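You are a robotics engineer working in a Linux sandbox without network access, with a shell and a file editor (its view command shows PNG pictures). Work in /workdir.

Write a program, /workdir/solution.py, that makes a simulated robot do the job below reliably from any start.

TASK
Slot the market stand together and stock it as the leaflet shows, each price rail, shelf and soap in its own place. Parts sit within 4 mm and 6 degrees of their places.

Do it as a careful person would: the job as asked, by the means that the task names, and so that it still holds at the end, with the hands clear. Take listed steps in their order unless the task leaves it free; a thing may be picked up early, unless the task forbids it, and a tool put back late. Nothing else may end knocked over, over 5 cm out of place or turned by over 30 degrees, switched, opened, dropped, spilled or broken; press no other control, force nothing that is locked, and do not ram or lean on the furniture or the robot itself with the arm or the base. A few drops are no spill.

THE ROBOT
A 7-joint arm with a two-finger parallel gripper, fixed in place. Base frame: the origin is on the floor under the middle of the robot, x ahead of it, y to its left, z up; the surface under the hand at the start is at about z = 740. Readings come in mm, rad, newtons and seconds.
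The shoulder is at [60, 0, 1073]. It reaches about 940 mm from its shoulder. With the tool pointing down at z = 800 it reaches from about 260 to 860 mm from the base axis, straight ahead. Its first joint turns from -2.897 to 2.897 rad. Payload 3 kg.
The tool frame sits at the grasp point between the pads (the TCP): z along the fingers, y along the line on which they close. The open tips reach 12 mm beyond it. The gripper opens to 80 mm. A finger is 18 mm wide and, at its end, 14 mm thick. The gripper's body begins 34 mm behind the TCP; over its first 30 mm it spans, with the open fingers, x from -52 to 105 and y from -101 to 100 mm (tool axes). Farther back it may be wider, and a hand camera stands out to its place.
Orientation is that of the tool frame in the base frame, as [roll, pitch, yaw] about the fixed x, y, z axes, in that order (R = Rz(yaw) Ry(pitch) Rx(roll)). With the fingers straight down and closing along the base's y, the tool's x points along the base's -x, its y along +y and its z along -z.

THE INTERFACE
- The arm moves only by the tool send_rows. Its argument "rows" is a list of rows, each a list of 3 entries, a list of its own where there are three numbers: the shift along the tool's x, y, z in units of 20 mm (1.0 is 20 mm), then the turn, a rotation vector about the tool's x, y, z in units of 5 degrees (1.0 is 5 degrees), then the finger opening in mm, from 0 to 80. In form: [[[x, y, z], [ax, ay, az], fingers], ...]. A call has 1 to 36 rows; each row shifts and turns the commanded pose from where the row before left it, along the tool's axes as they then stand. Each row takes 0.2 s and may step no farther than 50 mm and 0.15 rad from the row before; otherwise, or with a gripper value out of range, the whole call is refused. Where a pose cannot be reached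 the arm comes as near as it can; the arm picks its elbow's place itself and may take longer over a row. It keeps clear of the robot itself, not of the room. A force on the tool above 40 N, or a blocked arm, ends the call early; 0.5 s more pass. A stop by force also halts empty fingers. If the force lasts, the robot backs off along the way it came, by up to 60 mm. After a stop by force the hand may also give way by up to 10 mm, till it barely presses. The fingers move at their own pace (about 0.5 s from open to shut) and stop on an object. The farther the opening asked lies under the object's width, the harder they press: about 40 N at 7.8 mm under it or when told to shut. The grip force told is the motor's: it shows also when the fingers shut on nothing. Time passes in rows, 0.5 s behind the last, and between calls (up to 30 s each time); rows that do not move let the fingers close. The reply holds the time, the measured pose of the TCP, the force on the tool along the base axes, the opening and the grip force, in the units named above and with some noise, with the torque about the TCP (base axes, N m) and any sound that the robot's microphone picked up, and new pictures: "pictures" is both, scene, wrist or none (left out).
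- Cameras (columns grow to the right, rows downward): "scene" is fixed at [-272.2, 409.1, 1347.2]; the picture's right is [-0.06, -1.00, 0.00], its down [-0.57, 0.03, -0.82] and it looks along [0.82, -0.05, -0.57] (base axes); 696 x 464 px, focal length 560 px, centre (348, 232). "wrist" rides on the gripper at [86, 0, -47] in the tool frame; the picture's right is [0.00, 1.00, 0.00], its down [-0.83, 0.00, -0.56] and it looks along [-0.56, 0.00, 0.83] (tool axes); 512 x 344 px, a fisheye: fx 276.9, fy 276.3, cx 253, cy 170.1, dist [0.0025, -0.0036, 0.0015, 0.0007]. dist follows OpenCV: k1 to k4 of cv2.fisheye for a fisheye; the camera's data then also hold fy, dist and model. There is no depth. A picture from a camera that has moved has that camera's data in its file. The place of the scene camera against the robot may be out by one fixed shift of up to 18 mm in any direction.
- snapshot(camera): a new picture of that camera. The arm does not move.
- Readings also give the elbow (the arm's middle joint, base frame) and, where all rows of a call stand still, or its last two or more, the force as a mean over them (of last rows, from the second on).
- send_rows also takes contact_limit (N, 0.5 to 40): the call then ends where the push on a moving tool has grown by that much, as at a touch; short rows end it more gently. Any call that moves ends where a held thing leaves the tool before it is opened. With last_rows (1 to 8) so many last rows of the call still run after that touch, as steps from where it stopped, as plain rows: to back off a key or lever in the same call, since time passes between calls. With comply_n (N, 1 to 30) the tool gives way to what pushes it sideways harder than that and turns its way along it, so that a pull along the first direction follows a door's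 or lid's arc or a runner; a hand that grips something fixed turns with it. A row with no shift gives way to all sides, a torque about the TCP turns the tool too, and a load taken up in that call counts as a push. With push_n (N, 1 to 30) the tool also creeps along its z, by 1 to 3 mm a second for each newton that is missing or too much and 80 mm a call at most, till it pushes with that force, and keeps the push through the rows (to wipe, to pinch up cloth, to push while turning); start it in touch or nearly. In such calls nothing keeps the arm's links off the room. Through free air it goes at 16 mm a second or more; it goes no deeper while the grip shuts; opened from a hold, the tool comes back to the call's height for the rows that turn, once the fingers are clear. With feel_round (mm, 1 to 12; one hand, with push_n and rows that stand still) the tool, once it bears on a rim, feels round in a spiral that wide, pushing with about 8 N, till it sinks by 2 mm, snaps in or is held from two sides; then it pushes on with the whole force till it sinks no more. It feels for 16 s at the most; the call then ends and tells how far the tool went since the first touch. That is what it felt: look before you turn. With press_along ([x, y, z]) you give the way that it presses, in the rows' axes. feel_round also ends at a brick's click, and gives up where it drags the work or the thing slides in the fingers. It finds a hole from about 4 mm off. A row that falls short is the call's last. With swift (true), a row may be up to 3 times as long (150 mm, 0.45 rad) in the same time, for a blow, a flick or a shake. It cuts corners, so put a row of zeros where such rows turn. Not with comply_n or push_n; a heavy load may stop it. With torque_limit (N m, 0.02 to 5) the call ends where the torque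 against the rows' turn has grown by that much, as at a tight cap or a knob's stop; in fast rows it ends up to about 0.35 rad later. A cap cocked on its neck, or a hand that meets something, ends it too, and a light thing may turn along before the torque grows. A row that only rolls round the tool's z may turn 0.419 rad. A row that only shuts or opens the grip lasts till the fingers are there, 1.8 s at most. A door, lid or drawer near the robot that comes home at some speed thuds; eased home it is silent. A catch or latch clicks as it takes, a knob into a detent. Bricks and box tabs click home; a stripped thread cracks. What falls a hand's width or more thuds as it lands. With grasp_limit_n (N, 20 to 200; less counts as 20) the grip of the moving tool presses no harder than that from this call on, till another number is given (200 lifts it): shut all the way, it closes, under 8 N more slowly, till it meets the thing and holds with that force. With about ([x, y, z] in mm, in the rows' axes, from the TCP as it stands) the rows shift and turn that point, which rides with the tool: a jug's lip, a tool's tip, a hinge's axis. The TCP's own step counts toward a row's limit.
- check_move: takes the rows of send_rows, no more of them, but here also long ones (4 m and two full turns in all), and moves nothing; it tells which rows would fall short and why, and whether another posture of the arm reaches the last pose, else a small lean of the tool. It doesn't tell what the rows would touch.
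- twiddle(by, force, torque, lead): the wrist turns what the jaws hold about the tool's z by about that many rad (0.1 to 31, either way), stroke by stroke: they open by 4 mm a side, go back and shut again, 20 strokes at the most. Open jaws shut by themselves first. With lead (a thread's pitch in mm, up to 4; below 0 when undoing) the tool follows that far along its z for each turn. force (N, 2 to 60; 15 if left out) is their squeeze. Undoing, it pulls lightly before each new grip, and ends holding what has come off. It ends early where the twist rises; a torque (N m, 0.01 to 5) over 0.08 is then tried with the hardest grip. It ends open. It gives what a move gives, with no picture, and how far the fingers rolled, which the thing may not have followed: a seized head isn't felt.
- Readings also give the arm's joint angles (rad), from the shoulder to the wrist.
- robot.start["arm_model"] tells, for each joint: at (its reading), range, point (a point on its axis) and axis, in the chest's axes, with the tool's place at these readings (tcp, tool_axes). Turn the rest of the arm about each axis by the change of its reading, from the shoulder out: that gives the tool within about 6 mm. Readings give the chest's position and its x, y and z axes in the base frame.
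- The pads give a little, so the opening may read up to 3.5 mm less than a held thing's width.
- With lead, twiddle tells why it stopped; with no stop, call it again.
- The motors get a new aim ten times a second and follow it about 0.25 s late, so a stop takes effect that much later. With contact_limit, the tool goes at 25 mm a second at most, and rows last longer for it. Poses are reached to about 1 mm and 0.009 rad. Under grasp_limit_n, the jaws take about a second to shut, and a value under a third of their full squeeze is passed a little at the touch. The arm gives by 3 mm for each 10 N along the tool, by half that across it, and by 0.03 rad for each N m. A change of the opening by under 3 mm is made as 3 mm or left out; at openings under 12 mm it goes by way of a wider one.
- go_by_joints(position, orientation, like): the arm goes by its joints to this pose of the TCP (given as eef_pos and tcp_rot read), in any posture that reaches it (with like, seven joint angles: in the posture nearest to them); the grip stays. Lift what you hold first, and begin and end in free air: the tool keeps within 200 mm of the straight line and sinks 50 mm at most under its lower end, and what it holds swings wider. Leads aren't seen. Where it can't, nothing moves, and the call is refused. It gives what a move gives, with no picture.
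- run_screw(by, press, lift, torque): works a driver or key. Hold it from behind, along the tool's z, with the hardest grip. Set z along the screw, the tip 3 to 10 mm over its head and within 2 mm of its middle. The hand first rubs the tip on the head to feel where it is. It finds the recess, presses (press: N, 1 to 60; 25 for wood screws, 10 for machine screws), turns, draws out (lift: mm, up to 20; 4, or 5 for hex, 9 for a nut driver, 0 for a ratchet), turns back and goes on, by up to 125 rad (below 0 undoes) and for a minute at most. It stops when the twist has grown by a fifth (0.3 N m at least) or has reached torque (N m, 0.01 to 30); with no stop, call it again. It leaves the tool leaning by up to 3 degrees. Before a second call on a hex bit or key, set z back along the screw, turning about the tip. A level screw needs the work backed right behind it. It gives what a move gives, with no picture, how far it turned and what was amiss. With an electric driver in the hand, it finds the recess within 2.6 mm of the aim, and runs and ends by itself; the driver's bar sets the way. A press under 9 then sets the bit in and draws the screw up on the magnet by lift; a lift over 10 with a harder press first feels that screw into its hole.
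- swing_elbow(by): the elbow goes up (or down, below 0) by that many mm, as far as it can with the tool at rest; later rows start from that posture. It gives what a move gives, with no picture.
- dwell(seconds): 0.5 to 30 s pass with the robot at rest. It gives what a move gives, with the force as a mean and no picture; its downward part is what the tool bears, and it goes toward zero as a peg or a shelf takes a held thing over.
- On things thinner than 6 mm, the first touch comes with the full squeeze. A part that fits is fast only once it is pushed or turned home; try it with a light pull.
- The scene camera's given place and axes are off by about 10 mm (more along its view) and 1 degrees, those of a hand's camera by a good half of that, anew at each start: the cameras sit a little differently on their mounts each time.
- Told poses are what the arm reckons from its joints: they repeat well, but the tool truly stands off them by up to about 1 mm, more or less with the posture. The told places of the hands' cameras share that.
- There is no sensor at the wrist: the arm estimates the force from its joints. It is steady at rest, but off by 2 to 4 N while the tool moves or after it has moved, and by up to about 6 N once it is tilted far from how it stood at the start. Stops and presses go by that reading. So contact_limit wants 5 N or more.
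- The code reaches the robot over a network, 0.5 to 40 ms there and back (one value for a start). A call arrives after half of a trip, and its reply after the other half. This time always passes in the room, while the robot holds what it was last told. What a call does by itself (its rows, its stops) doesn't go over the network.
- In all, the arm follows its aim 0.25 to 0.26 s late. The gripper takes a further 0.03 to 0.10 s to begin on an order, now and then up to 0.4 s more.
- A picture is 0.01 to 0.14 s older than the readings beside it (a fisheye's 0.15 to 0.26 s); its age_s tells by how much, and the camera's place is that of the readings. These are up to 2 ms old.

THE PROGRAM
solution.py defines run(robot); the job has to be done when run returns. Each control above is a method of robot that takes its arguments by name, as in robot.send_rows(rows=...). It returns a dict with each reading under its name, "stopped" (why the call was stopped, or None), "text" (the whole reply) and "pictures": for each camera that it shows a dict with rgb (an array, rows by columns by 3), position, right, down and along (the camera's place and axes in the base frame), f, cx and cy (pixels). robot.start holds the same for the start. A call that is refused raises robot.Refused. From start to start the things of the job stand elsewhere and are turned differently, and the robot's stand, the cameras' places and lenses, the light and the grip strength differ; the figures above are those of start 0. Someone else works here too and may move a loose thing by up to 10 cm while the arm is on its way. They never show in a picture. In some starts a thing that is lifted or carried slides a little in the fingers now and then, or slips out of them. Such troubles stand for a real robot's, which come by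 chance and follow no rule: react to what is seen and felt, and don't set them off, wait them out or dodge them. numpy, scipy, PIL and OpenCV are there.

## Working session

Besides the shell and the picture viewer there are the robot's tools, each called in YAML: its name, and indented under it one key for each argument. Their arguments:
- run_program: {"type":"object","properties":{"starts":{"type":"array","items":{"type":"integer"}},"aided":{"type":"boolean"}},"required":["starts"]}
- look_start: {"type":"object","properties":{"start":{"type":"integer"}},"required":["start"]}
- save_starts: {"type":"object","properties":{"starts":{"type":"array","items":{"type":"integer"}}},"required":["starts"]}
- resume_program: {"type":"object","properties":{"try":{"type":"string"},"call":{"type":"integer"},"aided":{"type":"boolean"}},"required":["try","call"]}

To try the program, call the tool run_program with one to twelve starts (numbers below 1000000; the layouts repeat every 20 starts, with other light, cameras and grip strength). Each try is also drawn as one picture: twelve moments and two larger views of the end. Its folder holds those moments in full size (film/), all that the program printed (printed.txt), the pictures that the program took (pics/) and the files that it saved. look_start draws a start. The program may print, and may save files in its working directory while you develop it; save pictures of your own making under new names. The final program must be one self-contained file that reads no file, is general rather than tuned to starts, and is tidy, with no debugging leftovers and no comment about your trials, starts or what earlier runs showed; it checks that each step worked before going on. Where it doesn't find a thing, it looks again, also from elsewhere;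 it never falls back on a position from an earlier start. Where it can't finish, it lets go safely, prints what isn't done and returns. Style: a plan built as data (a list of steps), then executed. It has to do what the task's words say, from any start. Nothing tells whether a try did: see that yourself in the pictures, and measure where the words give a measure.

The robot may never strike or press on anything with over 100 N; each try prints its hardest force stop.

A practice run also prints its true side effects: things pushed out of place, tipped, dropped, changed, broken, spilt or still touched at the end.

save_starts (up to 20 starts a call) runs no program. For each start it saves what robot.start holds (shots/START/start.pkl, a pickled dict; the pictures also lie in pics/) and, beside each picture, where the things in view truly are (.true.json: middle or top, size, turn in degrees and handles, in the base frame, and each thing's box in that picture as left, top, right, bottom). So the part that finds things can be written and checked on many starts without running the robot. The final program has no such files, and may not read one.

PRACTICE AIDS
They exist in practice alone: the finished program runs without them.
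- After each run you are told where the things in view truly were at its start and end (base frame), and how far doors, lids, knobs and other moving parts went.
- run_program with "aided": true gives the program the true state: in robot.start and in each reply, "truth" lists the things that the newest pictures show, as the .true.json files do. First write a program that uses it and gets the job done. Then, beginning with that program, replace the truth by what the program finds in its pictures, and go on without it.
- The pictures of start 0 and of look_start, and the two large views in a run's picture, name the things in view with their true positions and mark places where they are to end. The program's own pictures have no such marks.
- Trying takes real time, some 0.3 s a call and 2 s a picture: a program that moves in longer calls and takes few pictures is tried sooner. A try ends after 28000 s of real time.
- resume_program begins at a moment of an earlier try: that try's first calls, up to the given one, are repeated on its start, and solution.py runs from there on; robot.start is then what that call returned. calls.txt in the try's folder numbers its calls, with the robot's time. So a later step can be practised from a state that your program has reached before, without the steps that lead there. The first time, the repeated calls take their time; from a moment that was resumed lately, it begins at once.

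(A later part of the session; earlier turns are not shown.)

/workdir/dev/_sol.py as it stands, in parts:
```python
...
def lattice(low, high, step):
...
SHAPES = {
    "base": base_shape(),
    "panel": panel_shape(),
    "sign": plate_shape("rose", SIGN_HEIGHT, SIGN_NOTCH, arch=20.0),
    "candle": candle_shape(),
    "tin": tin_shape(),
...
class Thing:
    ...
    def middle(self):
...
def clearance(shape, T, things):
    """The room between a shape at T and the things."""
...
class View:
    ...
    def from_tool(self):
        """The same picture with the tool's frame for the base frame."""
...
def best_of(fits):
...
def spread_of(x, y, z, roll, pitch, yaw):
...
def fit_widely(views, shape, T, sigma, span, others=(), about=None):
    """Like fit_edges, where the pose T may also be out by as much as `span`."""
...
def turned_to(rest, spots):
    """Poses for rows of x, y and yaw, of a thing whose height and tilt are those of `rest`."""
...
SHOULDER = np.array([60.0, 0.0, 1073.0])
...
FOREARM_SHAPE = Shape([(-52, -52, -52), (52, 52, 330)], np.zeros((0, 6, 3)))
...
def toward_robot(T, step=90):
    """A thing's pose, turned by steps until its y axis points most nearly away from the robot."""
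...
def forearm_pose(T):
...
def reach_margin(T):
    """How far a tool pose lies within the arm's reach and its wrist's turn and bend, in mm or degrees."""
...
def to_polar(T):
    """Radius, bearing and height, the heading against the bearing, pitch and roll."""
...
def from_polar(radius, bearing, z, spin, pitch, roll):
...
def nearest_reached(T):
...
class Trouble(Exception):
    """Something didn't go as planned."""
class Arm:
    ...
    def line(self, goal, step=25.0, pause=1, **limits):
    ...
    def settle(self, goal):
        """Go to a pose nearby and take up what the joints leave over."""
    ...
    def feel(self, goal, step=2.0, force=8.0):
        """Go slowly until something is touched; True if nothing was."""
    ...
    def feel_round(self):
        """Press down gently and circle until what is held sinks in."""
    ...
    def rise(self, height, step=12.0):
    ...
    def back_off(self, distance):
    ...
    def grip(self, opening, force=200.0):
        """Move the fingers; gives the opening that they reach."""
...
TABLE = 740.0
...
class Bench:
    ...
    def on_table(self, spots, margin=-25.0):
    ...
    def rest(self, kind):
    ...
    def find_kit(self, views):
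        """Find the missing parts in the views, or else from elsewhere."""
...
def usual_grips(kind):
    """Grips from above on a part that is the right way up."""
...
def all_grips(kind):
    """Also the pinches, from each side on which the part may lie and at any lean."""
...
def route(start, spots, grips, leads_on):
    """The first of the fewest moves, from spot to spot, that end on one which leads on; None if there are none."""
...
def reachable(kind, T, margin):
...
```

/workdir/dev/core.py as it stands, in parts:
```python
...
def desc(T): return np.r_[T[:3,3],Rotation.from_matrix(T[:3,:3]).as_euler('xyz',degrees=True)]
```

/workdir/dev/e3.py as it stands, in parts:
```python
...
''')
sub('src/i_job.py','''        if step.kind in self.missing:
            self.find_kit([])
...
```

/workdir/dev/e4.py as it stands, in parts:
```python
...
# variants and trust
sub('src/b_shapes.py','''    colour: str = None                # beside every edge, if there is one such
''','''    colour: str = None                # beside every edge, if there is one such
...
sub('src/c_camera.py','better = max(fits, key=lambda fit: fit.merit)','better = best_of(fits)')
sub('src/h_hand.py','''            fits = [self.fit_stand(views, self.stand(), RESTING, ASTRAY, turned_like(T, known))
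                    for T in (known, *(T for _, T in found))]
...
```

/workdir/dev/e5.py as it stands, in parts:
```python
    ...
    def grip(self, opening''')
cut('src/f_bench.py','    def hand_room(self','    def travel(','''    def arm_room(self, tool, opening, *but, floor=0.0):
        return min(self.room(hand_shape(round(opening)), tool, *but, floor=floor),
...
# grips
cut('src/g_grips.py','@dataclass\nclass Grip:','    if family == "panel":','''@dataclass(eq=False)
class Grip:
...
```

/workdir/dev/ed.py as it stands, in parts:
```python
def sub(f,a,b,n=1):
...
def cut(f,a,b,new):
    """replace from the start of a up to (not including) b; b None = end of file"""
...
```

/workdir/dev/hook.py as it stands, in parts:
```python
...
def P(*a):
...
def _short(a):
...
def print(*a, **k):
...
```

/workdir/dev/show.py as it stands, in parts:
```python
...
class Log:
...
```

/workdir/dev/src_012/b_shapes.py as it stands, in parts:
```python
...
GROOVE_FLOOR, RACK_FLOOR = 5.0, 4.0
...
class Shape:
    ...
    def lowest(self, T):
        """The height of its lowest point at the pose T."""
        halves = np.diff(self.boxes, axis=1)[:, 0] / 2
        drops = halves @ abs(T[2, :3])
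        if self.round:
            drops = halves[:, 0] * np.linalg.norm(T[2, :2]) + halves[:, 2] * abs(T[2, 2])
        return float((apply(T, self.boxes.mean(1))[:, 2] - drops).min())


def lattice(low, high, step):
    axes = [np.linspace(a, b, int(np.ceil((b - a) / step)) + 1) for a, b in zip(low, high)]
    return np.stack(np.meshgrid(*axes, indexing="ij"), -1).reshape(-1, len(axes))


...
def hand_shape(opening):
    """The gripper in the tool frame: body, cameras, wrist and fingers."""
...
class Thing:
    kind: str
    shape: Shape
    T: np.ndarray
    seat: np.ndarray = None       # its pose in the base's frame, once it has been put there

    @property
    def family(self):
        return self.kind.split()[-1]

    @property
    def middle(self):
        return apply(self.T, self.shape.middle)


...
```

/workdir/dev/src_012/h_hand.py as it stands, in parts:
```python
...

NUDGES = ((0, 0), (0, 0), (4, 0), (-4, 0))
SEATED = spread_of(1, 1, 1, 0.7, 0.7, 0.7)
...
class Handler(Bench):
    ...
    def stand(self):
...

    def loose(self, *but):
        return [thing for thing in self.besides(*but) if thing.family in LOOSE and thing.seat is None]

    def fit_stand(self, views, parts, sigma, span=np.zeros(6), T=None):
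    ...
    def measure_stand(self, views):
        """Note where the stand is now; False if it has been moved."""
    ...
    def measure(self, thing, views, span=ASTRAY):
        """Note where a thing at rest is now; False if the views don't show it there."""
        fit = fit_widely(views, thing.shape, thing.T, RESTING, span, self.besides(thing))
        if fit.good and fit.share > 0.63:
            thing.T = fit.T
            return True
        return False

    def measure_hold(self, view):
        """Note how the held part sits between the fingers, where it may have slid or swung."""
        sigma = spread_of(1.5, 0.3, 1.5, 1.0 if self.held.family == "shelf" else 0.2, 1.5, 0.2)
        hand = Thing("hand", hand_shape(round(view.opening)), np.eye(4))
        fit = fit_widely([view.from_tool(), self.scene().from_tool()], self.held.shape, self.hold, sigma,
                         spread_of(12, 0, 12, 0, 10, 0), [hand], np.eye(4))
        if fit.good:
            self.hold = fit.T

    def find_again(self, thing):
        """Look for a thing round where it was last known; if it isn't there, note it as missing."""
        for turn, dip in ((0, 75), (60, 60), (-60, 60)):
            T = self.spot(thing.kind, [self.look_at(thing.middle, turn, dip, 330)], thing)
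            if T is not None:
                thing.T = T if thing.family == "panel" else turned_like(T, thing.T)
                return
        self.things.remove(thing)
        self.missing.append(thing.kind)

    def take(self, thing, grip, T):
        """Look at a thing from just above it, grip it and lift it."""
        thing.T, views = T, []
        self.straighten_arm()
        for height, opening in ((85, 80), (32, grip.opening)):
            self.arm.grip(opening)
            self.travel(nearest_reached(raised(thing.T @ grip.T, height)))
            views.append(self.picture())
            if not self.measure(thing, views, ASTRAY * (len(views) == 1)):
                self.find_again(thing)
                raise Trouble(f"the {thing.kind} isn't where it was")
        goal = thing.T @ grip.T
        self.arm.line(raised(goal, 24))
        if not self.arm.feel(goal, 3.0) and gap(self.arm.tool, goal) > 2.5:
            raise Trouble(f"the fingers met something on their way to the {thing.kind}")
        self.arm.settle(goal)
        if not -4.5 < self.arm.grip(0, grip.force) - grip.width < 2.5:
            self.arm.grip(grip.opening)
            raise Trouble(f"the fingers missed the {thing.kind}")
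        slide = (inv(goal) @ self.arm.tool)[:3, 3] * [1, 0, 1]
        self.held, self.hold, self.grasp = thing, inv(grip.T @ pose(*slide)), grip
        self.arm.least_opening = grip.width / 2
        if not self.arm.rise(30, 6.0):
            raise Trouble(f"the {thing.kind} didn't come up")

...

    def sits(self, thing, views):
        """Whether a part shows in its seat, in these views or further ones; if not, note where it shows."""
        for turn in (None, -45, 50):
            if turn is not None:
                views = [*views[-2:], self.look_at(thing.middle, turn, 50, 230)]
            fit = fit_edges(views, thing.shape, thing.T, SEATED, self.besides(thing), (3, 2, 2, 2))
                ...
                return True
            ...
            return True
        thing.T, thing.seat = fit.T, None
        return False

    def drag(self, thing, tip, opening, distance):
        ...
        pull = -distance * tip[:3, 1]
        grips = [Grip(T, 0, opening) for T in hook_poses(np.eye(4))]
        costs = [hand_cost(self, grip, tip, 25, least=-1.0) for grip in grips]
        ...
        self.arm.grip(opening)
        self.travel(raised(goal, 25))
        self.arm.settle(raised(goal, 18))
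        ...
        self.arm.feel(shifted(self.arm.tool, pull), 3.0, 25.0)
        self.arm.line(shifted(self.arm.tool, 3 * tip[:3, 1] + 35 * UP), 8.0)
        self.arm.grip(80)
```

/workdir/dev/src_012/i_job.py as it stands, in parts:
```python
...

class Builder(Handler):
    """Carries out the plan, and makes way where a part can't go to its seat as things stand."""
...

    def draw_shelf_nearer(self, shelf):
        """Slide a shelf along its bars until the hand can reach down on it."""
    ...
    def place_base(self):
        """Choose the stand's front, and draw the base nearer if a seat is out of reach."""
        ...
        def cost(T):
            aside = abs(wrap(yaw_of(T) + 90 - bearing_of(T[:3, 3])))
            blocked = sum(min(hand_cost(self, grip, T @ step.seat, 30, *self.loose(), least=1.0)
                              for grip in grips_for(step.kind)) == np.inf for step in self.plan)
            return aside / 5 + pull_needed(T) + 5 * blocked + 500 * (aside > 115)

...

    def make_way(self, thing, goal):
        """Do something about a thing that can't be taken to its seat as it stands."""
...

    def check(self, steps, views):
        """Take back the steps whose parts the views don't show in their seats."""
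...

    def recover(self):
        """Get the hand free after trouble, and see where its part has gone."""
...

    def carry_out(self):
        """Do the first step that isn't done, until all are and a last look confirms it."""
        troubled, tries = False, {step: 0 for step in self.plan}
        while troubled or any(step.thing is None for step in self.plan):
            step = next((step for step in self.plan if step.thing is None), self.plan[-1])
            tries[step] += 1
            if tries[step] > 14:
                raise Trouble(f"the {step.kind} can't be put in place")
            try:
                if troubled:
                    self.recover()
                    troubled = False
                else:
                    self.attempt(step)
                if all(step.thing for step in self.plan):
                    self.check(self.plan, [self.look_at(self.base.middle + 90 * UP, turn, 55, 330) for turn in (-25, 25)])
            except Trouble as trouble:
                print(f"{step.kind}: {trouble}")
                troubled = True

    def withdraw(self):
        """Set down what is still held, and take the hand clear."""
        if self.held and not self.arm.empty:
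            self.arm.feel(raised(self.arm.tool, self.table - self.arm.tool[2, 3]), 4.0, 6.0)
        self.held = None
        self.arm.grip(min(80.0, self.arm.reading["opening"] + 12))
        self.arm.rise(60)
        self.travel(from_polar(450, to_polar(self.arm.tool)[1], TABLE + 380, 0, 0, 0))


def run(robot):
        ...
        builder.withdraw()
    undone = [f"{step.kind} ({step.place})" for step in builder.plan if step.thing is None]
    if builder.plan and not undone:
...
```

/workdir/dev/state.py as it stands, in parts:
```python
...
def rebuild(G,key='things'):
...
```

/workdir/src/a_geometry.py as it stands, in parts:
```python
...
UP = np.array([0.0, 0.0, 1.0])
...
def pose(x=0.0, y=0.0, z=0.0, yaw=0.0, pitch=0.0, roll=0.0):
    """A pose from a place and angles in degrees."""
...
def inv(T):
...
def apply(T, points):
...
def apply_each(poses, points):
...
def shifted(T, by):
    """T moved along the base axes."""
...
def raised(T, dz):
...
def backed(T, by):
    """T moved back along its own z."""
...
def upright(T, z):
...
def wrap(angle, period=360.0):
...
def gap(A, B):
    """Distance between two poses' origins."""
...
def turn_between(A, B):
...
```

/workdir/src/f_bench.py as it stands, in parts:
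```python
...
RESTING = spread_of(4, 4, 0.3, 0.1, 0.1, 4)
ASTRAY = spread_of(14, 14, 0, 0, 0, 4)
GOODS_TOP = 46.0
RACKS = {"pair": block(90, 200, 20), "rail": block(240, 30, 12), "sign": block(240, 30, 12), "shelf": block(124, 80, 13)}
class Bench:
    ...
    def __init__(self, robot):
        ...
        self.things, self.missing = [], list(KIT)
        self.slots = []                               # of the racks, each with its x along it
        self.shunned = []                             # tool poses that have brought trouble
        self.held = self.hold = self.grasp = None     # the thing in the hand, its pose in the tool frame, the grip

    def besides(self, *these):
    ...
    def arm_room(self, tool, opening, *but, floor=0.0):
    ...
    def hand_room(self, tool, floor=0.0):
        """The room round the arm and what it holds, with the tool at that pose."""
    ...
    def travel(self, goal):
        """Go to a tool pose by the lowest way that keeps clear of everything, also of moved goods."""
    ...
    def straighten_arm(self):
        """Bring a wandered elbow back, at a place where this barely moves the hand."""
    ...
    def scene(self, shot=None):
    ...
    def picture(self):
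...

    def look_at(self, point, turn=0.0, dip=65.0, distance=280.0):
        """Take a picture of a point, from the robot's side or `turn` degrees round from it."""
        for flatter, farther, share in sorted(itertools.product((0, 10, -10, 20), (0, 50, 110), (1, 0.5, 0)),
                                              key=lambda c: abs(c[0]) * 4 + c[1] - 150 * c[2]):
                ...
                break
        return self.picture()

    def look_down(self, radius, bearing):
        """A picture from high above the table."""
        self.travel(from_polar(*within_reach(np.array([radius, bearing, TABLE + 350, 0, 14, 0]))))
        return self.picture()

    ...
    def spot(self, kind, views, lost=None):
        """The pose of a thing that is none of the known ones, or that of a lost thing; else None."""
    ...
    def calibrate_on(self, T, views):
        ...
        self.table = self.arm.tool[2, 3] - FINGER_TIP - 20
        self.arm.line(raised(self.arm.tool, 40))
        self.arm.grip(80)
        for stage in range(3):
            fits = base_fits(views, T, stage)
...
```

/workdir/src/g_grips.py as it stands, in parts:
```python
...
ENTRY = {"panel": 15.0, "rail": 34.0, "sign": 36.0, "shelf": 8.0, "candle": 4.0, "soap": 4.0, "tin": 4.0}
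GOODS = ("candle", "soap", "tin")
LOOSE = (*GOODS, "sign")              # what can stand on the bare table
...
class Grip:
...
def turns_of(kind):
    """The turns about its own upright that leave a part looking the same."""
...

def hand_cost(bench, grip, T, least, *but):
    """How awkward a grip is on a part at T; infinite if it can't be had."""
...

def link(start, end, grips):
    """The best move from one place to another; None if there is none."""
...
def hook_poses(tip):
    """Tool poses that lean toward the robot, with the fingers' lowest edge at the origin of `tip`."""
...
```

```bash
cd /workdir; cat dev/build.py dev/hook.py dev/state.py dev/ed.py dev/show.py dev/tr.sh; ls; ls dev; ls runs 2>/dev/null | tail -30
```

```text
import glob,sys
src=''.join(open(f).read() for f in sorted(glob.glob('/workdir/src/*.py')))
if 'final' not in sys.argv:
    src+='\nTRACE='+repr('survey find_kit read_leaflet place_base attempt take insert sits lower set_aside set_down drag draw_shelf_nearer make_way straighten_arm find_stand find_again recover inspect press_home right_up'.split())+'\n'+open('/workdir/dev/hook.py').read()
    for a in sys.argv[1:]: src+='\n'+open(a).read()
open('/workdir/solution.py','w').write(src.rstrip()+'\n')
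compile(src,'solution.py','exec'); print(len(src.splitlines()),'lines')


# ======== dev hook (not in the final program)
import pickle, time, traceback, functools, io
np.set_printoptions(precision=2, suppress=True, linewidth=200)
_LOG = {'views': [], 'fits': [], 'calls': []}
_OUT = io.StringIO(); _B = [None]; _DEPTH = [0]; _BRIEF = []
def P(*a):
    t = _B[0].arm.reading.get('time_s', 0) if _B[0] else 0
    print(f'[{len(_LOG["calls"])} {t:.0f}s]' + ' ' * _DEPTH[0], *a, file=_OUT)
def _d(T): return np.r_[T[:3, 3], Rotation.from_matrix(T[:3, :3]).as_euler('xyz', degrees=True)]
def _short(a):
    if isinstance(a, (Thing, Step)): return a.kind
    if isinstance(a, Grip): return 'grip' + str(_d(a.T @ DOWN).round())
    if isinstance(a, np.ndarray) and a.shape == (4, 4): return str(_d(a).round(1))
    if isinstance(a, View): return f'v{a.n}'
    if isinstance(a, (list, tuple)): return '[' + ','.join(_short(x) for x in a[:8]) + ']'
    return str(a)
def _trace(cls, name):
    f = getattr(cls, name)
    @functools.wraps(f)
    def g(self, *a, **k):
        P(name, *map(_short, a)); _DEPTH[0] += 1
        try: r = f(self, *a, **k)
        finally: _DEPTH[0] -= 1
        if r is not None: P(' ->', name, _short(r))
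        return r
    setattr(cls, name, g)
for _n in TRACE:
    if hasattr(Builder, _n): _trace(Builder, _n)
_fit = fit_widely
def fit_widely(views, shape, T, sigma, span, others=(), about=None):
    r = _fit(views, shape, T, sigma, span, others, about)
    if _B[0].plan or len(shape.boxes) == 1 and not shape.paint:
        name = next((n for n, s in SHAPES.items() if s is shape), 'stand')
        hand = np.allclose(views[0].tool, np.eye(4))
        piv = pivot_of(shape, T) if about is None else about; D = inv(piv) @ r.T @ inv(T) @ piv
        P(f'fit#{len(_LOG["fits"])}', name, 'HELD' if hand else '', _short(views), f'share {r.share:.2f} n {r.count} moved', _d(D).round(1))
        _LOG['fits'].append(dict(name=name, views=[v.n for v in views], hand=hand, T0=T, T=r.T, sigma=sigma, span=span, k=dict(about=about), share=r.share, D=_d(D),
                                 shape=(shape.boxes, shape.edges.astype(np.float32)) if name == 'stand' else None, others=[(o.kind, o.T.copy(), o.shape.boxes) for o in others]))
    return r
_scene = Bench.scene
def _scene2(self, shot=None):
    v = _scene(self, shot); v.n = len(_LOG['views']); _LOG['views'].append((shot or self.robot.shot, v.tool, v.opening, len(_LOG['calls']))); return v
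Bench.scene = _scene2
_round = Arm.feel_round
def _round2(self):
    t0 = self.tool; s0 = self.reading['time_s']; _round(self)
    P('ROUND', (self.tool - t0)[:3, 3].round(1), 'rot', round(turn_between(self.tool, t0), 1), f"{self.reading['time_s'] - s0:.0f}s", str(self.reading['stopped'])[17:70])
Arm.feel_round = _round2
_pic = Bench.picture
def _picture(self):
    v = _pic(self); v.n = len(_LOG['views']); _LOG['views'].append((self.robot.shot, v.tool, v.opening, len(_LOG['calls']))); return v
Bench.picture = _picture
_feel = Arm.feel
def _feel2(self, goal, *a, **k):
    t0 = self.tool; r = _feel(self, goal, *a, **k)
    P('feel free' if r else 'feel TOUCH', 'end-goal', (self.tool[:3, 3] - goal[:3, 3]).round(1), 'F', self.reading['force']); return r
Arm.feel = _feel2
_grip = Arm.grip
def _grip2(self, *a, **k):
    r = _grip(self, *a, **k)
    if a[0] == 0: P('grip', a, '->', r, self.reading['finger_force'], 'F', self.reading['force'])
    return r
Arm.grip = _grip2
class _Proxy:
    def __init__(s, r): s.r = r; s.start = r.start; s.Refused = r.Refused
    def __getattr__(s, n):
        def call(**k):
            r = getattr(s.r, n)(**k)
            _LOG['calls'].append((n, k, {x: y for x, y in r.items() if x != 'pictures'}))
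            if n == 'snapshot':
                s.shot = dict(r['pictures'][k['camera']])
            else:
                txt = r.get('text', '')
                if r.get('stopped') and 'contact_limit' not in k and 'feel_round' not in k or 'out of reach' in txt or 'sound' in txt.lower() or 'heard' in txt.lower():
                    P('!!', r.get('stopped'), '|', ' '.join(l for l in txt.splitlines() if any(w in l.lower() for w in ('reach', 'sound', 'heard', 'stop')))[:300])
            return r
        return call
_init = Builder.__init__
def _init2(self, robot): _init(self, robot); _B[0] = self
Builder.__init__ = _init2
_print = print
def print(*a, **k):
    if 'file' in k: return _print(*a, **k)
    P('PRINT', *a); _BRIEF.append(f'[{len(_LOG["calls"])}] ' + ' '.join(map(str, a)))
_place = Builder.place_base
def _place2(self):
    _LOG.setdefault('survey', [(t.kind, t.T.copy(), t.seat, t.shape.boxes if t.kind == 'rack' else None) for t in self.things]); P('missing', self.missing); _place(self)
Builder.place_base = _place2
_run = run
def run(robot):
    t0 = time.time()
    try: _run(_Proxy(robot))
    except Exception:
        P(traceback.format_exc()); _BRIEF.append(traceback.format_exc()[-500:])
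    b = _B[0]
    _LOG.update(scene_mount=b.scene_mount, mount=b.mount, tint=b.tint, table=b.table, things=[(t.kind, t.T, t.seat, t.shape.boxes if t.kind == 'rack' else None) for t in b.things], outline=b.outline and b.outline.points[b.outline.vertices], scene=robot.start['pictures']['scene'])
    pickle.dump(_LOG, open('log.pkl', 'wb')); open('trace.txt', 'w').write(_OUT.getvalue())
    _print('\n'.join(_BRIEF)[-900:]); _print(f'done {sum(s.thing is not None for s in b.plan)}/17 calls {len(_LOG["calls"])} pics {len(_LOG["views"])} real {time.time() - t0:.0f}s')
"""Rebuild a Builder from a run's final log."""
import sys; sys.path.insert(0,'/workdir/dev')
from show import *
class R: start={'eef_pos':[400,300,1000],'tcp_rot':[np.pi,0,np.pi],'opening':80}
def rebuild(G,key='things'):
    b=Builder(R); L=G.L; b.table=L['table']; b.tint=L['tint']; b.mount=G.mount; b.outline=ConvexHull(L['outline'])
    prev=None
    for k,T,seat,bx in L[key]:
        sh=SHAPES[k] if k!='rack' else block(*(bx[0,1]-bx[0,0]))
        b.things.append(Thing(k,sh,T,seat))
    b.panel_rack=next((t for t in b.things if t.kind=='rack' and t.shape.high[2]==20),None); b.base=b.things[0]; b.plan=make_plan(('tin','soap','candle'),SOAPS)
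    for s in b.plan:
        for t in b.things:
            if t.kind==s.kind and t.seat is not None and np.allclose(t.seat,s.seat): s.thing=t
    return b
def plot(b,extra=(),name='/workdir/v/show.png'):
    im=np.full((900,900,3),255,np.uint8); c=b.base.T[:2,3]
    def px(p): return np.c_[450-(p[:,1]-c[1])*.75,450-(p[:,0]-c[0])*.75].astype(np.int32)
    cv2.polylines(im,[px(b.outline.points[b.outline.vertices])],True,(200,100,0),1)
    cv2.circle(im,tuple(px(SHOULDER[None])[0]),int(804*.75),(0,200,0),1)
    for t,col in [(t,(0,0,0)) for t in b.things]+[(t,(0,0,255)) for t in extra]:
        for u in px(apply(t.T,t.shape.skin)): cv2.circle(im,tuple(u),0,col,-1)
        if t.kind not in('rack','hand'): cv2.putText(im,t.kind,tuple(px(t.middle[None])[0]),0,0.4,(255,0,0),1)
    cv2.imwrite(name,im)
def sub(f,a,b,n=1):
    f='/workdir/'+f; s=open(f).read(); assert s.count(a)>=1,(f,a); open(f,'w').write(s.replace(a,b,n))
def cut(f,a,b,new):
    """replace from the start of a up to (not including) b; b None = end of file"""
    f='/workdir/'+f; s=open(f).read(); i=s.index(a); j=len(s) if b is None else s.index(b,i+1); open(f,'w').write(s[:i]+new+s[j:])
"""python dev/show.py RUN [fN | vN | fN:x0,y0,x1,y1]... -> v/show.png   (fN/gN: first/last view's overlay of fit N; vN: plain view)"""
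import sys,glob,pickle
sys.path.insert(0,'/workdir/dev')
from core import *
class Log:
    def __init__(s,run):
        s.dir=sorted(glob.glob(f'/workdir/runs/{run}*'))[0]; s.L=pickle.load(open(s.dir+'/log.pkl','rb')); s.mount=s.L['mount']; s._v={}
    def view(s,n):
        if n not in s._v:
            shot,tool,op,call=s.L['views'][n]; w=shot.get('model')=='fisheye'; v=View(shot,s.mount if w else s.L['scene_mount'],tool,op); classify(v,s.L['tint'] if w else table_tint([v])); v.n=n; s._v[n]=v
        return s._v[n]
    def fit(s,n):
        f=s.L['fits'][n]
        shape=SHAPES[f['name']] if f['name']!='stand' else Shape(f['shape'][0],f['shape'][1].astype(float))
        views=[s.view(i).from_tool() if f['hand'] else s.view(i) for i in f['views']]
        others=[Thing(k,Shape(b,np.zeros((0,6,3))),T) for k,T,b in f['others']]
        return f,shape,views,others
if __name__=='__main__':
    G=Log(sys.argv[1]); ims=[]; cols=2; sc=2
    for a in sys.argv[2:]:
        if a.startswith('c='): cols=int(a[2:]); continue
        if a.startswith('s='): sc=int(a[2:]); continue
        crop=None
        if ':' in a: a,c=a.split(':'); crop=[int(x) for x in c.split(',')]
        if a[0]=='v': im=overlay(G.view(int(a[1:])),[],sc=sc,crop=crop)
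        else:
            f,shape,views,others=G.fit(int(a[1:])); im=overlay(views[0 if a[0]=='f' else -1],[(shape,f['T'],others)],sc=sc,crop=crop)
        cv2.putText(im,a,(5,20),0,0.7,(0,255,255),2); ims.append(im)
    mont(ims,'/workdir/v/show.png',min(cols,len(ims)),1)
#!/bin/bash
# tr.sh RUN from to : trace lines between call numbers
awk -v a=$2 -v b=$3 '{s=$1; gsub(/\[/,"",s); if (s+0>=a && s+0<=b) print}' /workdir/runs/$1*/trace.txt | sed -E 's/ +/ /g; s/\[ /[/g; s/-0\. /0 /g; s/([0-9])\. /\1 /g; s/\.\]/]/g; s/share //; s/moved //' | cut -c1-${4:-140}
dev
pics
runs
shots
solution.py
src
start0
v
_sol.py
build.py
cal0.npy
cols.pkl
core.py
crop.py
e1.py
e2.py
e3.py
e4.py
e5.py
ed.py
explib.py
hook.py
mont.py
mount0.npy
mounts.pkl
show.py
src_012
state.py
t1.py
t10.py
t11.py
t12.py
t13.py
t14.py
t15.py
t16.py
t17.py
t18.py
t19.py
t2.py
t20.py
t21.py
t22.py
t23.py
t24.py
t25.py
t26.py
t27.py
t28.py
t29.py
t3.py
t30.py
t31.py
t32.py
t33.py
t34.py
t35.py
t36.py
t37.py
t38.py
t39.py
t4.py
t5.py
t6.py
t7.py
t8.py
t9.py
tr.sh
vis.py
x1.py
007_start5
008_start5
009_start5
010_start0
010_start12
010_start5
011_start20
011_start21
011_start22
011_start23
011_start24
011_start26
011_start27
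011_start28
011_start29
011_start30
011_start31
011_start32
012_start25
012_start29
012_start33
012_start34
012_start35
012_start36
012_start37
012_start38
012_start39
012_start40
012_start41
012_start42
```

```bash
cd /workdir/dev; cat > e6.py <<'EOF'
from ed import *
# --- geometry / shapes
sub('src/b_shapes.py','''    seat: np.ndarray = None       # its pose in the base's frame, once it has been put there
''','''    seat: np.ndarray = None       # its pose in the base's frame, once it has been put there
    level: bool = True            # whether its height and tilt are known from what it rests on
''')
sub('src/b_shapes.py','''        return float((apply(T, self.boxes.mean(1))[:, 2] - drops).min())
''','''        return float((apply(T, self.boxes.mean(1))[:, 2] - drops).min())

    def laid(self, turn, z):
        """The pose with that turn in which its middle is over the origin and its lowest point at the height z."""
        T = shifted(turn, -apply(turn, self.middle))
        return raised(T, z - self.lowest(T))
''')
# --- bench
sub('src/f_bench.py','''ASTRAY = spread_of(14, 14, 0, 0, 0, 4)
''','''LEANING = spread_of(4, 4, 3, 3, 3, 4)
ASTRAY = spread_of(14, 14, 0, 0, 0, 4)
''')
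sub('src/f_bench.py','''        self.slots = []                               # of the racks, each with its x along it
        self.shunned = []                             # tool poses that have brought trouble
''','''        self.slots = []                               # emptied ones of the racks, each with its x along it
        self.aim, self.shunned = None, []             # the tool pose now aimed at, and those that brought trouble
''')
sub('src/f_bench.py','''    def look_at(self, point, turn=0.0, dip=65.0, distance=280.0):
        """Take a picture of a point, from the robot's side or `turn` degrees round from it."""
''','''    def open_view(self):
        if self.arm.opening < 80 and not self.held:
            self.arm.grip(80)
        return self.picture()

    def look_at(self, point, turn=0.0, dip=65.0, distance=280.0):
        """Take a picture of a point, from the robot's side or `turn` degrees round from it."""
''')
sub('src/f_bench.py','''                break
        return self.picture()
''','''                break
        return self.open_view()
''')
sub('src/f_bench.py','''0, 14, 0]))))
        return self.picture()''','''0, 14, 0]))))
        return self.open_view()''')
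sub('src/f_bench.py','''        self.arm.line(raised(self.arm.tool, 40))
        self.arm.grip(80)
''','''        self.arm.line(raised(self.arm.tool, 40))
''')
# --- grips
cut('src/g_grips.py','def hand_cost(','def link(','''def hand_cost(bench, tool, grip, spare, *but):
    """How awkward it is to have a grip with the tool at that pose; infinite if it can't be had."""
    if tool[2, 2] > -0.57:
        return np.inf
    reach = min(reach_margin(near) for near in (tool, raised(tool, 35), backed(tool, 32)))
    if reach < 0:
        return np.inf
    cost = 15 / (reach + 4) + 6 * sum(gap(tool, bad) < 12 and turn_between(tool, bad) < 10 for bad in bench.shunned)
    for near in (tool, raised(tool, 6), backed(tool, 20), raised(backed(tool, 20), 25), raised(tool, 40)):
        room = bench.arm_room(near, grip.opening, *but, floor=-3.0)
        if room < grip.least + spare:
            return np.inf
        cost += 8 / (max(room, 0) + 1)
    return cost


class Place:
    """A pose that a thing has or may be given, and what each grip costs there."""

    def __init__(self, bench, thing, T, *ignored, spare=0.0):
        self.T, self.poses = T, [T @ turn for turn in turns_of(thing.kind)]
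        self.cost = lambda grip, T: hand_cost(bench, T @ grip.T, grip, spare, thing, *ignored)
        self.way = cache(self.best_way)

    def best_way(self, grip):
        """The least cost, and the one of the thing's like poses that has it."""
        return min(((self.cost(grip, T), T) for T in self.poses), key=lambda way: way[0])

    def allows(self, grips):
        return any(self.cost(grip, T) < np.inf for grip in grips for T in self.poses)


@dataclass
class Move:
    cost: float
    grip: Grip
    start: np.ndarray                 # the part's poses
    end: np.ndarray


''')
# --- hand
sub('src/h_hand.py','''    def loose(self, *but):
        return [thing for thing in self.besides(*but) if thing.family in LOOSE and thing.seat is None]
''','''    def loose(self, families=LOOSE):
        return [thing for thing in self.besides() if thing.family in families and thing.seat is None]
''')
sub('src/h_hand.py','''thing.T, RESTING, span, self.besides(thing))''','''thing.T, RESTING if thing.level else LEANING, span, self.besides(thing))''')
cut('src/h_hand.py','''        fit = fit_widely([view.from_tool(), self.scene()''','    def find_again(','''        views = [view.from_tool(), self.scene().from_tool()]

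        def swung(angle):
            return fit_widely(views, self.held.shape, pose(pitch=angle) @ self.hold, sigma,
                              spread_of(12, 0, 12, 0, 10, 0), [hand], np.eye(4))

        fit = swung(0)
        if not fit.good:
            fit = best_of(swung(angle) for angle in range(-90, 91, 18))
            fit.share -= 0.15
        if fit.good:
            self.hold = fit.T

''')
cut('src/h_hand.py','    def take(','    def sits(','''    def take(self, thing, move):
        """Look at a thing from just before it, grip it and lift it."""
        grip, thing.T, self.aim = move.grip, move.start, move.start @ move.grip.T
        self.straighten_arm()
        views = [] if thing.level else [self.look_at(thing.middle, turn, 55, 250) for turn in (-40, 40)]
        for span, places in ((ASTRAY, ((85, 0), (32, 50), (32, 25))), (0 * ASTRAY, ((32, 0), (20, 25)))):
            hovers = [nearest_reached(raised(backed(thing.T @ grip.T, back), up)) for back, up in places]
            self.travel(max(hovers, key=lambda tool: min(self.hand_room(tool), 6)))
            if span.any():
                self.arm.grip(grip.opening)
            views.append(self.picture())
            if not self.measure(thing, views, span):
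                self.find_again(thing)
                raise Trouble(f"the {thing.kind} isn't where it was")
        seen = thing.T @ grip.T
        goal = raised(seen, max(0.0, self.table + 0.5 - hand_shape(round(grip.opening)).lowest(seen)))
        if self.arm_room(goal, grip.opening, thing, floor=-3.0) < grip.least - 2:
            raise Trouble(f"the {thing.kind} has been moved")
        self.arm.line(backed(goal, 22))
        if not self.arm.feel(goal, 3.0) and gap(self.arm.tool, goal) > 2.5:
            raise Trouble(f"the fingers met something on their way to the {thing.kind}")
        self.arm.settle(goal)
        if not -5 < self.arm.grip(0, 25 if thing.family in GOODS else 200) - grip.width < 4:
            self.arm.grip(grip.opening)
            self.arm.back_off(20)
            raise Trouble(f"the fingers missed the {thing.kind}")
        if thing.level and self.in_slot(thing.shape, thing.T):
            self.slots.append(upright(thing.T, self.table + RACK_FLOOR) @ pose(yaw=90 * (thing.kind == "panel")))
        slide = (inv(seen) @ self.arm.tool)[:3, 3] * [1, 0, 1]
        self.held, self.hold, self.grasp = thing, inv(grip.T @ pose(*slide)), grip
        self.arm.least_opening = grip.width / 2
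        if not self.arm.rise(30, 6.0):
            raise Trouble(f"the {thing.kind} didn't come up")

    def in_slot(self, shape, T):
        return abs(shape.lowest(T) - self.table - RACK_FLOOR) < 2

    def lower(self, goal, entry):
        """Feel the held part down to the pose `goal`, from `entry` above it; True once it is there."""
        tool = goal @ inv(self.hold)
        self.arm.settle(raised(tool, entry + 2))
        self.arm.feel(raised(tool, -4), 1.5)
        if self.arm.tool[2, 3] - tool[2, 3] > 1.8:
            self.arm.feel_round()
        if self.arm.tool[2, 3] - tool[2, 3] < max(2.8, min(entry / 3, 6.0)):
            return True
        self.arm.rise(tool[2, 3] + entry + 8 - self.arm.tool[2, 3], 6.0)
        return False

    def hover(self, goal, height):
        """Bring the held part that high over the pose `goal`, and measure its hold there."""
        self.aim = goal @ inv(self.hold)
        self.travel(nearest_reached(raised(self.aim, height)))
        view = self.picture()
        self.measure_hold(view)
        return view

    def let_go(self):
        self.arm.rise(0.7)
        thing, self.held = self.held, None
        thing.T = self.arm.tool @ self.hold
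        self.arm.grip(self.grasp.opening)
        self.arm.back_off(20)
        self.arm.rise(25)

    def insert(self, step, seat):
        """Bring the held part over its seat, measure both, and feel it home."""
        entry = ENTRY[self.held.family]
        guides = [part for part in self.stand() if part.kind in step.guides]
        for height, nudge in [(50, None), *((8, nudge) for nudge in NUDGES)]:
            view = self.hover(self.base.T @ seat, entry + height)
            if not self.measure_stand([view]):
                raise Trouble("the stand has been moved")
            if nudge is not None:
                fit = self.fit_stand([view], guides, spread_of(1, 1, 0.3, 0.1, 0.1, 0.3))
                if self.lower((fit.T if fit.good else self.base.T) @ pose(nudge) @ seat, entry):
                    return self.let_go()
        raise Trouble(f"the {step.kind} doesn't go in")

    def set_down(self, spot):
        """Stand the held part on something level, or in a slot."""
        thing, slotted = self.held, self.in_slot(self.held.shape, spot)
        entry, across = 18.0 if slotted else 4.0, np.eye(3)[np.argmin(thing.shape.high - thing.shape.low)]
        self.hover(spot, entry + 45)
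        for nudge in NUDGES:
            self.hover(spot, entry + 8)
            if self.lower(spot @ pose(*nudge * across), entry):
                self.let_go()
                thing.T = shifted(spot, (thing.middle - apply(spot, thing.shape.middle)) * [1, 1, 0])
                thing.level = spot[2, 2] > 0.99 or not slotted
                return
        raise Trouble(f"the {thing.kind} can't be set down there")

''')
sub('src/h_hand.py','NUDGES = ((0, 0), (0, 0), (4, 0), (-4, 0))','NUDGES = (0, 0, 4, -4)')
sub('src/h_hand.py','''        thing.T, thing.seat = fit.T, None
''','''        thing.T, thing.seat, thing.level = fit.T, None, False
''')
cut('src/h_hand.py','''        grips = [Grip(T, 0, opening) for T in hook_poses''','''        self.travel(raised(goal, 25))''','''        grip = Grip(np.eye(4), 0, opening, least=-1.0)
        cost, goal = min(((hand_cost(self, T, grip, 0), T) for T in hook_poses(tip)), key=lambda way: way[0])
        if cost == np.inf:
            raise Trouble(f"the {thing.kind} is out of reach")
        self.arm.grip(opening)
''')
sub('src/h_hand.py','''35 * UP), 8.0)
        self.arm.grip(80)
''','''35 * UP), 8.0)
''')
EOF
python e6.py; cd ..; cat dev/core.py | head -40
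```

```text
import glob,sys,pickle,os
src=''.join(open(f).read() for f in sorted(glob.glob('/workdir/src/*.py')))
open('/workdir/dev/_sol.py','w').write(src)
sys.path.insert(0,'/workdir/dev')
from _sol import *
import _sol
from mont import mont
np.set_printoptions(precision=2,suppress=True,linewidth=170)
def toolpose(r):
    T=np.eye(4); T[:3,:3]=Rotation.from_euler('xyz',r['tcp_rot']).as_matrix(); T[:3,3]=r['eef_pos']; return T
def load(run,mount=None):
    L=pickle.load(open(f'/workdir/runs/{run}/log.pkl','rb')); mount=np.zeros(6) if mount is None else mount
    out={}
    for t,r in L:
        if 'wrist' in r['pictures']:
            q=r.get('last',r); out[t]=View(r['pictures']['wrist'],mount,toolpose(q),q['opening'])
    return out,L,mount
def overlay(v,items,sc=2,gam=0.75,crop=None,mask=False):
    im=(255*(v.rgb/255.)**gam).astype(np.uint8)[...,::-1].copy()
    if mask: im[v.hand_mask(0.0)]//=2
    im=cv2.resize(im,None,fx=sc,fy=sc,interpolation=cv2.INTER_CUBIC)
    for shape,T,others in items:
        e,room=visible_edges(v,shape,T,others)
        if not len(e): continue
        uv=v.project(apply(T,e[:,0])); q,n,w=match_edges(v,e,room,T,2)
        for u,qq,ww in zip(uv,q,w):
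            ok=ww>0 and np.linalg.norm(u-qq)<1
            cv2.circle(im,(int((u[0]+.5)*sc),int((u[1]+.5)*sc)),1,(0,255,0) if ok else (0,0,255),-1)
    if crop: im=im[crop[1]*sc:crop[3]*sc,crop[0]*sc:crop[2]*sc]
    return im
def desc(T): return np.r_[T[:3,3],Rotation.from_matrix(T[:3,:3]).as_euler('xyz',degrees=True)]
```

```bash
cd /workdir/dev; cat > e7.py <<'EOF'
from ed import *
sub('src/h_hand.py','''        tool = goal @ inv(self.hold)
        self.arm.settle(''','''        tool = goal @ inv(self.hold)
        if gap(self.arm.tool, tool) > entry + 20:
            self.travel(raised(tool, entry + 8))
        self.arm.settle(''')
sub('src/h_hand.py','''        self.travel(nearest_reached(raised(self.aim, height)))
''','''        if reach_margin(self.aim) < -12 or self.arm_room(self.aim, self.grasp.width, floor=-3.0) < -2:
            raise Trouble(f"the {self.held.kind} has shifted in the fingers")
        self.travel(nearest_reached(raised(self.aim, height)))
''')
cut('src/i_job.py','class Builder','    def draw_shelf_nearer','''# The ways in which a part can rest on the bare table, besides the right way up.
LYING = {"panel": (pose(pitch=90), pose(pitch=-90)), "shelf": (), "soap": (pose(roll=90), pose(pitch=90))}


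class Builder(Handler):
    """Carries out the plan, and makes way where a part can't go to its seat as things stand."""

    def __init__(self, robot):
        super().__init__(robot)
        self.plan = []

    def to_do(self):
        return [step for step in self.plan if step.thing is None]

    def in_its_turn(self, thing):
        """The bench as it will be when a thing's step has come, and the place of the thing's seat then."""
        earlier = list(itertools.takewhile(lambda step: step.kind != thing.kind, self.to_do()))
        bench, gone = copy.copy(self), {step.kind for step in earlier}
        bench.things = [other for other in self.things if other.seat is not None or other.kind not in gone]
        bench.things += [Thing(step.kind, SHAPES[step.kind], self.base.T @ step.seat, step.seat) for step in earlier]
        return bench, Place(bench, thing, self.base.T @ self.to_do()[len(earlier)].seat, *bench.loose(ENTRY))

    def needed_space(self, thing):
        """The stand's parts that are still to come, and the hand where it will take and put them."""
        space = []
        for step in self.to_do():
            part = Thing(step.kind, SHAPES[step.kind], self.base.T @ step.seat)
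            if part.family not in LOOSE:
                space += [part, *(Thing("hand", hand_shape(30), other.T @ turn @ grip.T)
                                  for other in (part, *self.loose(ENTRY)) if other.kind == step.kind and other is not thing
                                  for grip in usual_grips(step.kind) for turn in turns_of(step.kind))]
        return space

    def table_spots(self, thing, rest, others):
        """Poses on the bare table for a thing that lies like `rest`, the near and roomy ones first."""
        shape, turn = thing.shape, 360 if thing.shape.round and rest[2, 2] > 0.5 else 20
        points = np.vstack([apply(other.T, other.shape.skin) for other in others])
        foot = apply(rest, lattice(shape.low, shape.high, 25))
        taken = cKDTree(points[points[:, 2] < foot[:, 2].max() + 10, :2])
        spots = np.array([(*point, yaw) for point in lattice(SHOULDER[:2] - 900, SHOULDER[:2] + 900, 15)
                          if self.on_table(point, 25) for yaw in range(0, 360, turn)])
        feet = apply_each(turned_to(np.eye(4), spots), np.unique(foot * [1, 1, 0], axis=0))[..., :2]
        room = taken.query(feet, distance_upper_bound=50)[0].min(1).clip(max=50) * self.on_table(feet, 15).all(1)
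        awkward = (abs(np.linalg.norm(spots[:, :2] - SHOULDER[:2], axis=1) - 560) - 130).clip(min=0)
        cost = 0.5 * np.linalg.norm(spots[:, :2] - thing.middle[:2], axis=1) - 8 * room + 3 * awkward
        spots, chosen = spots[room > 14][np.argsort(cost[room > 14])], []
        while len(spots) and len(chosen) < 60:
            chosen.append(turned_to(rest, spots[:1])[0])
            near = np.linalg.norm(spots[:, :2] - spots[0, :2], axis=1) < 50
            spots = spots[~near | (abs(wrap(spots[:, 2] - spots[0, 2])) > 30)]
        return chosen

    def free_spots(self, thing, avoid=()):
        """Poses in which a thing can be left: on the panels' rack, in a slot or on the table."""
        shape, others, spots = thing.shape, [*self.besides(thing), *avoid], []
        if thing.family == "sign":
            spots += [self.panel_rack.T @ pose(0, y, 20, 90) for y in (0, -30, 30, -55, 55)]
        if thing.family == "panel":
            spots += [slot @ pose(yaw=turn) for slot in self.slots for turn in (90, -90)]
        if thing.family in ("rail", "sign"):
            spots += [slot @ pose(x) @ shape.laid(pose(pitch=turn), 0)
                      for slot in self.slots for x in (0, -50, 50) for turn in (90, -90)]
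        spots = [T for T in spots if clearance(shape, T, [other for other in others if other.family != "rack"]) > 14]
        for turn in (*[np.eye(4)] * (thing.family != "panel"), *LYING.get(thing.family, [pose(roll=90)])):
            spots += self.table_spots(thing, shape.laid(turn, self.table), others)
        return spots

    def shift(self, thing, grips, keep_clear=()):
        """Move a thing toward a spot from which it can go to its seat in its turn; False if there is no way."""
        start, (later, seat) = Place(self, thing, thing.T), self.in_its_turn(thing)
        if not start.allows(grips):
            return False
        for avoid in ([*keep_clear, *self.needed_space(thing)], keep_clear):
            spots = [Place(self, thing, T, spare=1.5) for T in self.free_spots(thing, avoid)]
            move = route(start, spots, grips,
                         lambda T: link(Place(later, thing, T, spare=2.0), seat, usual_grips(thing.kind)))
            if move:
                self.take(thing, move)
                self.set_down(move.end)
                return True
        return False

    def set_aside(self, thing, keep_clear=()):
        return any(self.shift(thing, grips(thing.kind), keep_clear) for grips in (usual_grips, all_grips))

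    def fetch_stranded(self):
        """Fetch one of the goods that the stand would cut off; False if none needs it or can be had yet."""
        for thing in self.loose(GOODS):
            later = self.in_its_turn(thing)[0]
            if not Place(later, thing, thing.T, *later.loose(GOODS), spare=2.0).allows(usual_grips(thing.kind)):
                if self.set_aside(thing):
                    return True
        return False

    def clear_way(self, thing, goal, grips):
        """Set aside a thing that keeps the hand from another or from its seat; False if none can be."""
        for families in (LOOSE, ENTRY):
            loose = [other for other in self.loose(families) if other is not thing]
            start, end = Place(self, thing, thing.T, *loose), Place(self, thing, goal, *loose)
            move = link(start, end, grips) or link(start, start, grips)
            if move:
                tools = [backed(T @ move.grip.T, by) for T in (move.start, move.end) for by in (0, 20)]
                arm = [Thing("hand", hand_shape(round(move.grip.opening)), tool) for tool in tools]
                arm += [Thing("arm", FOREARM_SHAPE, forearm_pose(tool)) for tool in tools]
                room = {other: clearance(other.shape, other.T, arm) for other in loose}
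                return any(self.set_aside(other, arm) for other in sorted(room, key=room.get) if room[other] < 6)
        return False

''')
cut('src/i_job.py','''            blocked = sum(min(hand_cost''','''            return aside / 5''','''            blocked = sum(not Place(self, Thing(step.kind, SHAPES[step.kind], T), T @ step.seat, *self.loose(), spare=-1.5)
                          .allows(usual_grips(step.kind)) for step in self.plan)
''')
cut('src/i_job.py','    def make_way(','    def check(','''    def put_in(self, step, thing, move):
        seat = inv(self.base.T) @ move.end
        self.take(thing, move)
        self.insert(step, seat)
        step.thing, thing.seat, thing.T = thing, seat, self.base.T @ seat
        self.check([step], [self.look_at(thing.middle, 25, 55, 260)])

    def attempt(self, step):
        """Put a step's part in its seat, or do the next thing that this needs."""
        if step.kind in self.missing:
            self.find_kit([])
        if len(self.stand()) == 1:
            self.place_base()
        if step.kind.split()[-1] not in GOODS and self.fetch_stranded():
            return
        part = Thing(step.kind, SHAPES[step.kind], self.base.T @ step.seat)
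        in_seat = [thing for thing in self.loose(ENTRY) if clearance(part.shape, part.T, [thing]) < 1]
        if any(self.set_aside(thing, [part]) for thing in in_seat if thing.kind != step.kind):
            return
        things = [thing for thing in in_seat or self.loose(ENTRY) if thing.kind == step.kind]
        for grips in (usual_grips(step.kind), all_grips(step.kind)):
            moves = {thing: link(Place(self, thing, thing.T), Place(self, thing, part.T), grips) for thing in things}
            for thing in sorted(filter(moves.get, things), key=lambda thing: moves[thing].cost):
                return self.put_in(step, thing, moves[thing])
            for thing in things:
                if thing.family == "shelf" and thing.level and not reachable(thing.kind, toward_robot(thing.T), 4):
                    return self.draw_shelf_nearer(thing)
                seat_free = Place(self, thing, part.T).allows(usual_grips(step.kind))
                if seat_free and self.shift(thing, grips) or self.clear_way(thing, part.T, grips):
                    return
        raise Trouble(f"the {step.kind} can't be reached" if things else f"no {step.kind} is to be seen")

''')
cut('src/i_job.py','    def recover(','    def carry_out(','''    def put_back(self):
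        """Leave the held part where it came from, or else wherever its hold allows."""
        thing, grip = self.held, Grip(inv(self.hold), self.grasp.width, self.grasp.opening, least=0.5)
        for T in [thing.T] * thing.level + self.free_spots(thing):
            cost, spot = Place(self, thing, T).way(grip)
            if cost < np.inf:
                return self.set_down(spot)
        self.lay_down()
        self.find_again(thing)

    def lay_down(self):
        """Lower the held part until it meets something, and let go."""
        self.arm.feel(raised(self.arm.tool, self.table - self.held.shape.lowest(self.arm.tool @ self.hold) - 5), 4.0, 6.0)
        self.let_go()

    def recover(self):
        """Get the hand free after trouble, and see where its part has gone."""
        thing = self.held
        if thing and self.arm.empty:
            self.held, thing.T = None, self.arm.tool @ self.hold
            self.arm.grip(self.grasp.opening)
            self.arm.rise(40)
            return self.find_again(thing)
        if self.aim is not None:
            self.shunned.append(self.aim)
        self.arm.rise(20, 6.0)
        if thing:
            self.put_back()

''')
cut('src/i_job.py','    def carry_out(','def run(','''    def carry_out(self):
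        """Do the first step that isn't done, until all are and a last look confirms it."""
        troubled, tries = False, {step: 0 for step in self.plan}
        while troubled or self.to_do():
            step = next(iter(self.to_do()), self.plan[-1])
            tries[step] += 1
            if tries[step] > 20:
                raise Trouble(f"the {step.kind} can't be put in place")
            try:
                if troubled:
                    self.recover()
                else:
                    self.attempt(step)
                troubled, self.aim = False, None
                if not self.to_do():
                    self.check(self.plan, [self.look_at(self.base.middle + 90 * UP, turn, 55, 330) for turn in (-25, 25)])
            except Trouble as trouble:
                print(f"{step.kind}: {trouble}")
                troubled = True

    def withdraw(self):
        """Set down what is still held, and take the hand clear."""
        if self.held and not self.arm.empty:
            self.lay_down()
        self.held, self.arm.least_opening = None, -np.inf
        self.arm.rise(60)
        self.travel(from_polar(450, to_polar(self.arm.tool)[1], TABLE + 380, 0, 0, 0))


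''')
sub('src/i_job.py','for step in builder.plan if step.thing is None]','for step in builder.to_do()]')
sub('dev/build.py',"make_way straighten_arm","shift clear_way put_back lay_down hover straighten_arm")
sub('dev/hook.py',"    if isinstance(a, Grip):","    if isinstance(a, Move): return f'{a.cost:.1f} {_short(a.grip)} {_short(a.start)}->{_short(a.end)}'\n    if isinstance(a, (list, tuple)) and len(a) and isinstance(a[0], Grip): return f'{len(a)} grips'\n    if isinstance(a, Grip):")
sub('dev/hook.py',"P(name, *map(_short, a)); _DEPTH","name != 'hover' and P(name, *map(_short, a)); _DEPTH")
sub('dev/build.py',"lay_down hover ","lay_down ")
sub('dev/state.py',"np.allclose(t.seat,s.seat)","gap(t.seat,s.seat)<1")
EOF
python e7.py
cat > dry.py <<'EOF'
"""Dry run of the planner on the surveyed state of logged runs: python dry.py RUN..."""
from state import *
import time
def dry(b,verbose=False):
    log=[]
    def take(thing,move):
        thing.T=move.start
        if thing.level and b.in_slot(thing.shape,thing.T): b.slots.append(upright(thing.T,b.table+RACK_FLOOR)@pose(yaw=90*(thing.kind=='panel')))
        b._t=thing; b._m=move
    def tag(m): 
        lean=np.degrees(np.arccos(-(m.start@m.grip.T)[2,2])); return f"{b._t.kind}({m.cost:.0f},L{lean:.0f},r{np.linalg.norm(m.start[:2,3]-SHOULDER[:2]):.0f})"
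    def set_down(spot):
        b._t.T=spot; b._t.level=spot[2,2]>.99 or not b.in_slot(b._t.shape,spot); log.append('ASIDE '+tag(b._m)+str(desc(spot).round()))
    def insert(step,seat):
        if b._m.cost>22 or verbose or b._m.grip.least<0: log.append(tag(b._m))
    b.take=take; b.set_down=set_down; b.insert=insert; b.check=lambda *a:None; b.look_at=lambda *a:None
    b.measure=lambda *a:True; b.measure_stand=lambda *a:True; b.find_kit=lambda *a:None
    b.drag=lambda t,tip,o,d:log.append(f'DRAG {t.kind} {d}')
    for i in range(40):
        if not b.to_do(): break
        try: b.attempt(b.to_do()[0])
        except Trouble as e: log.append(f'FAIL {e}'); break
    return log
if __name__=='__main__':
  for run in sys.argv[1:]:
    G=Log(run); b=rebuild(G,'survey'); b.missing=[]; t0=time.time()
    log=dry(b); print(run,f'{time.time()-t0:.0f}s left',len(b.to_do()),' | '.join(log),flush=True)
EOF
python dry.py 012_start38 012_start40 012_start41 012_start25
```

```text
012_start38 158s left 5 DRAG base 32 | ASIDE sign(5,L20,r728)[ 813. -420.  760.    0.    0.  -28.] | DRAG soap shelf 36 | FAIL the pink soap can't be reached
012_start40 25s left 5 ASIDE candle(15,L30,r862)[ 495.  300.  741.    0.    0. -105.] | ASIDE sign(4,L0,r676)[843. 274. 761.   0.   0.  29.] | FAIL the pink soap can't be reached
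012_start41 13s left 7 ASIDE sign(3,L0,r614)[767. 316. 762.   0.   0.  51.] | FAIL the candle can't be reached
Still running in the background as job /tmp/bash_jobs.1000/35d7ee5720d4 (pid 5819).
```

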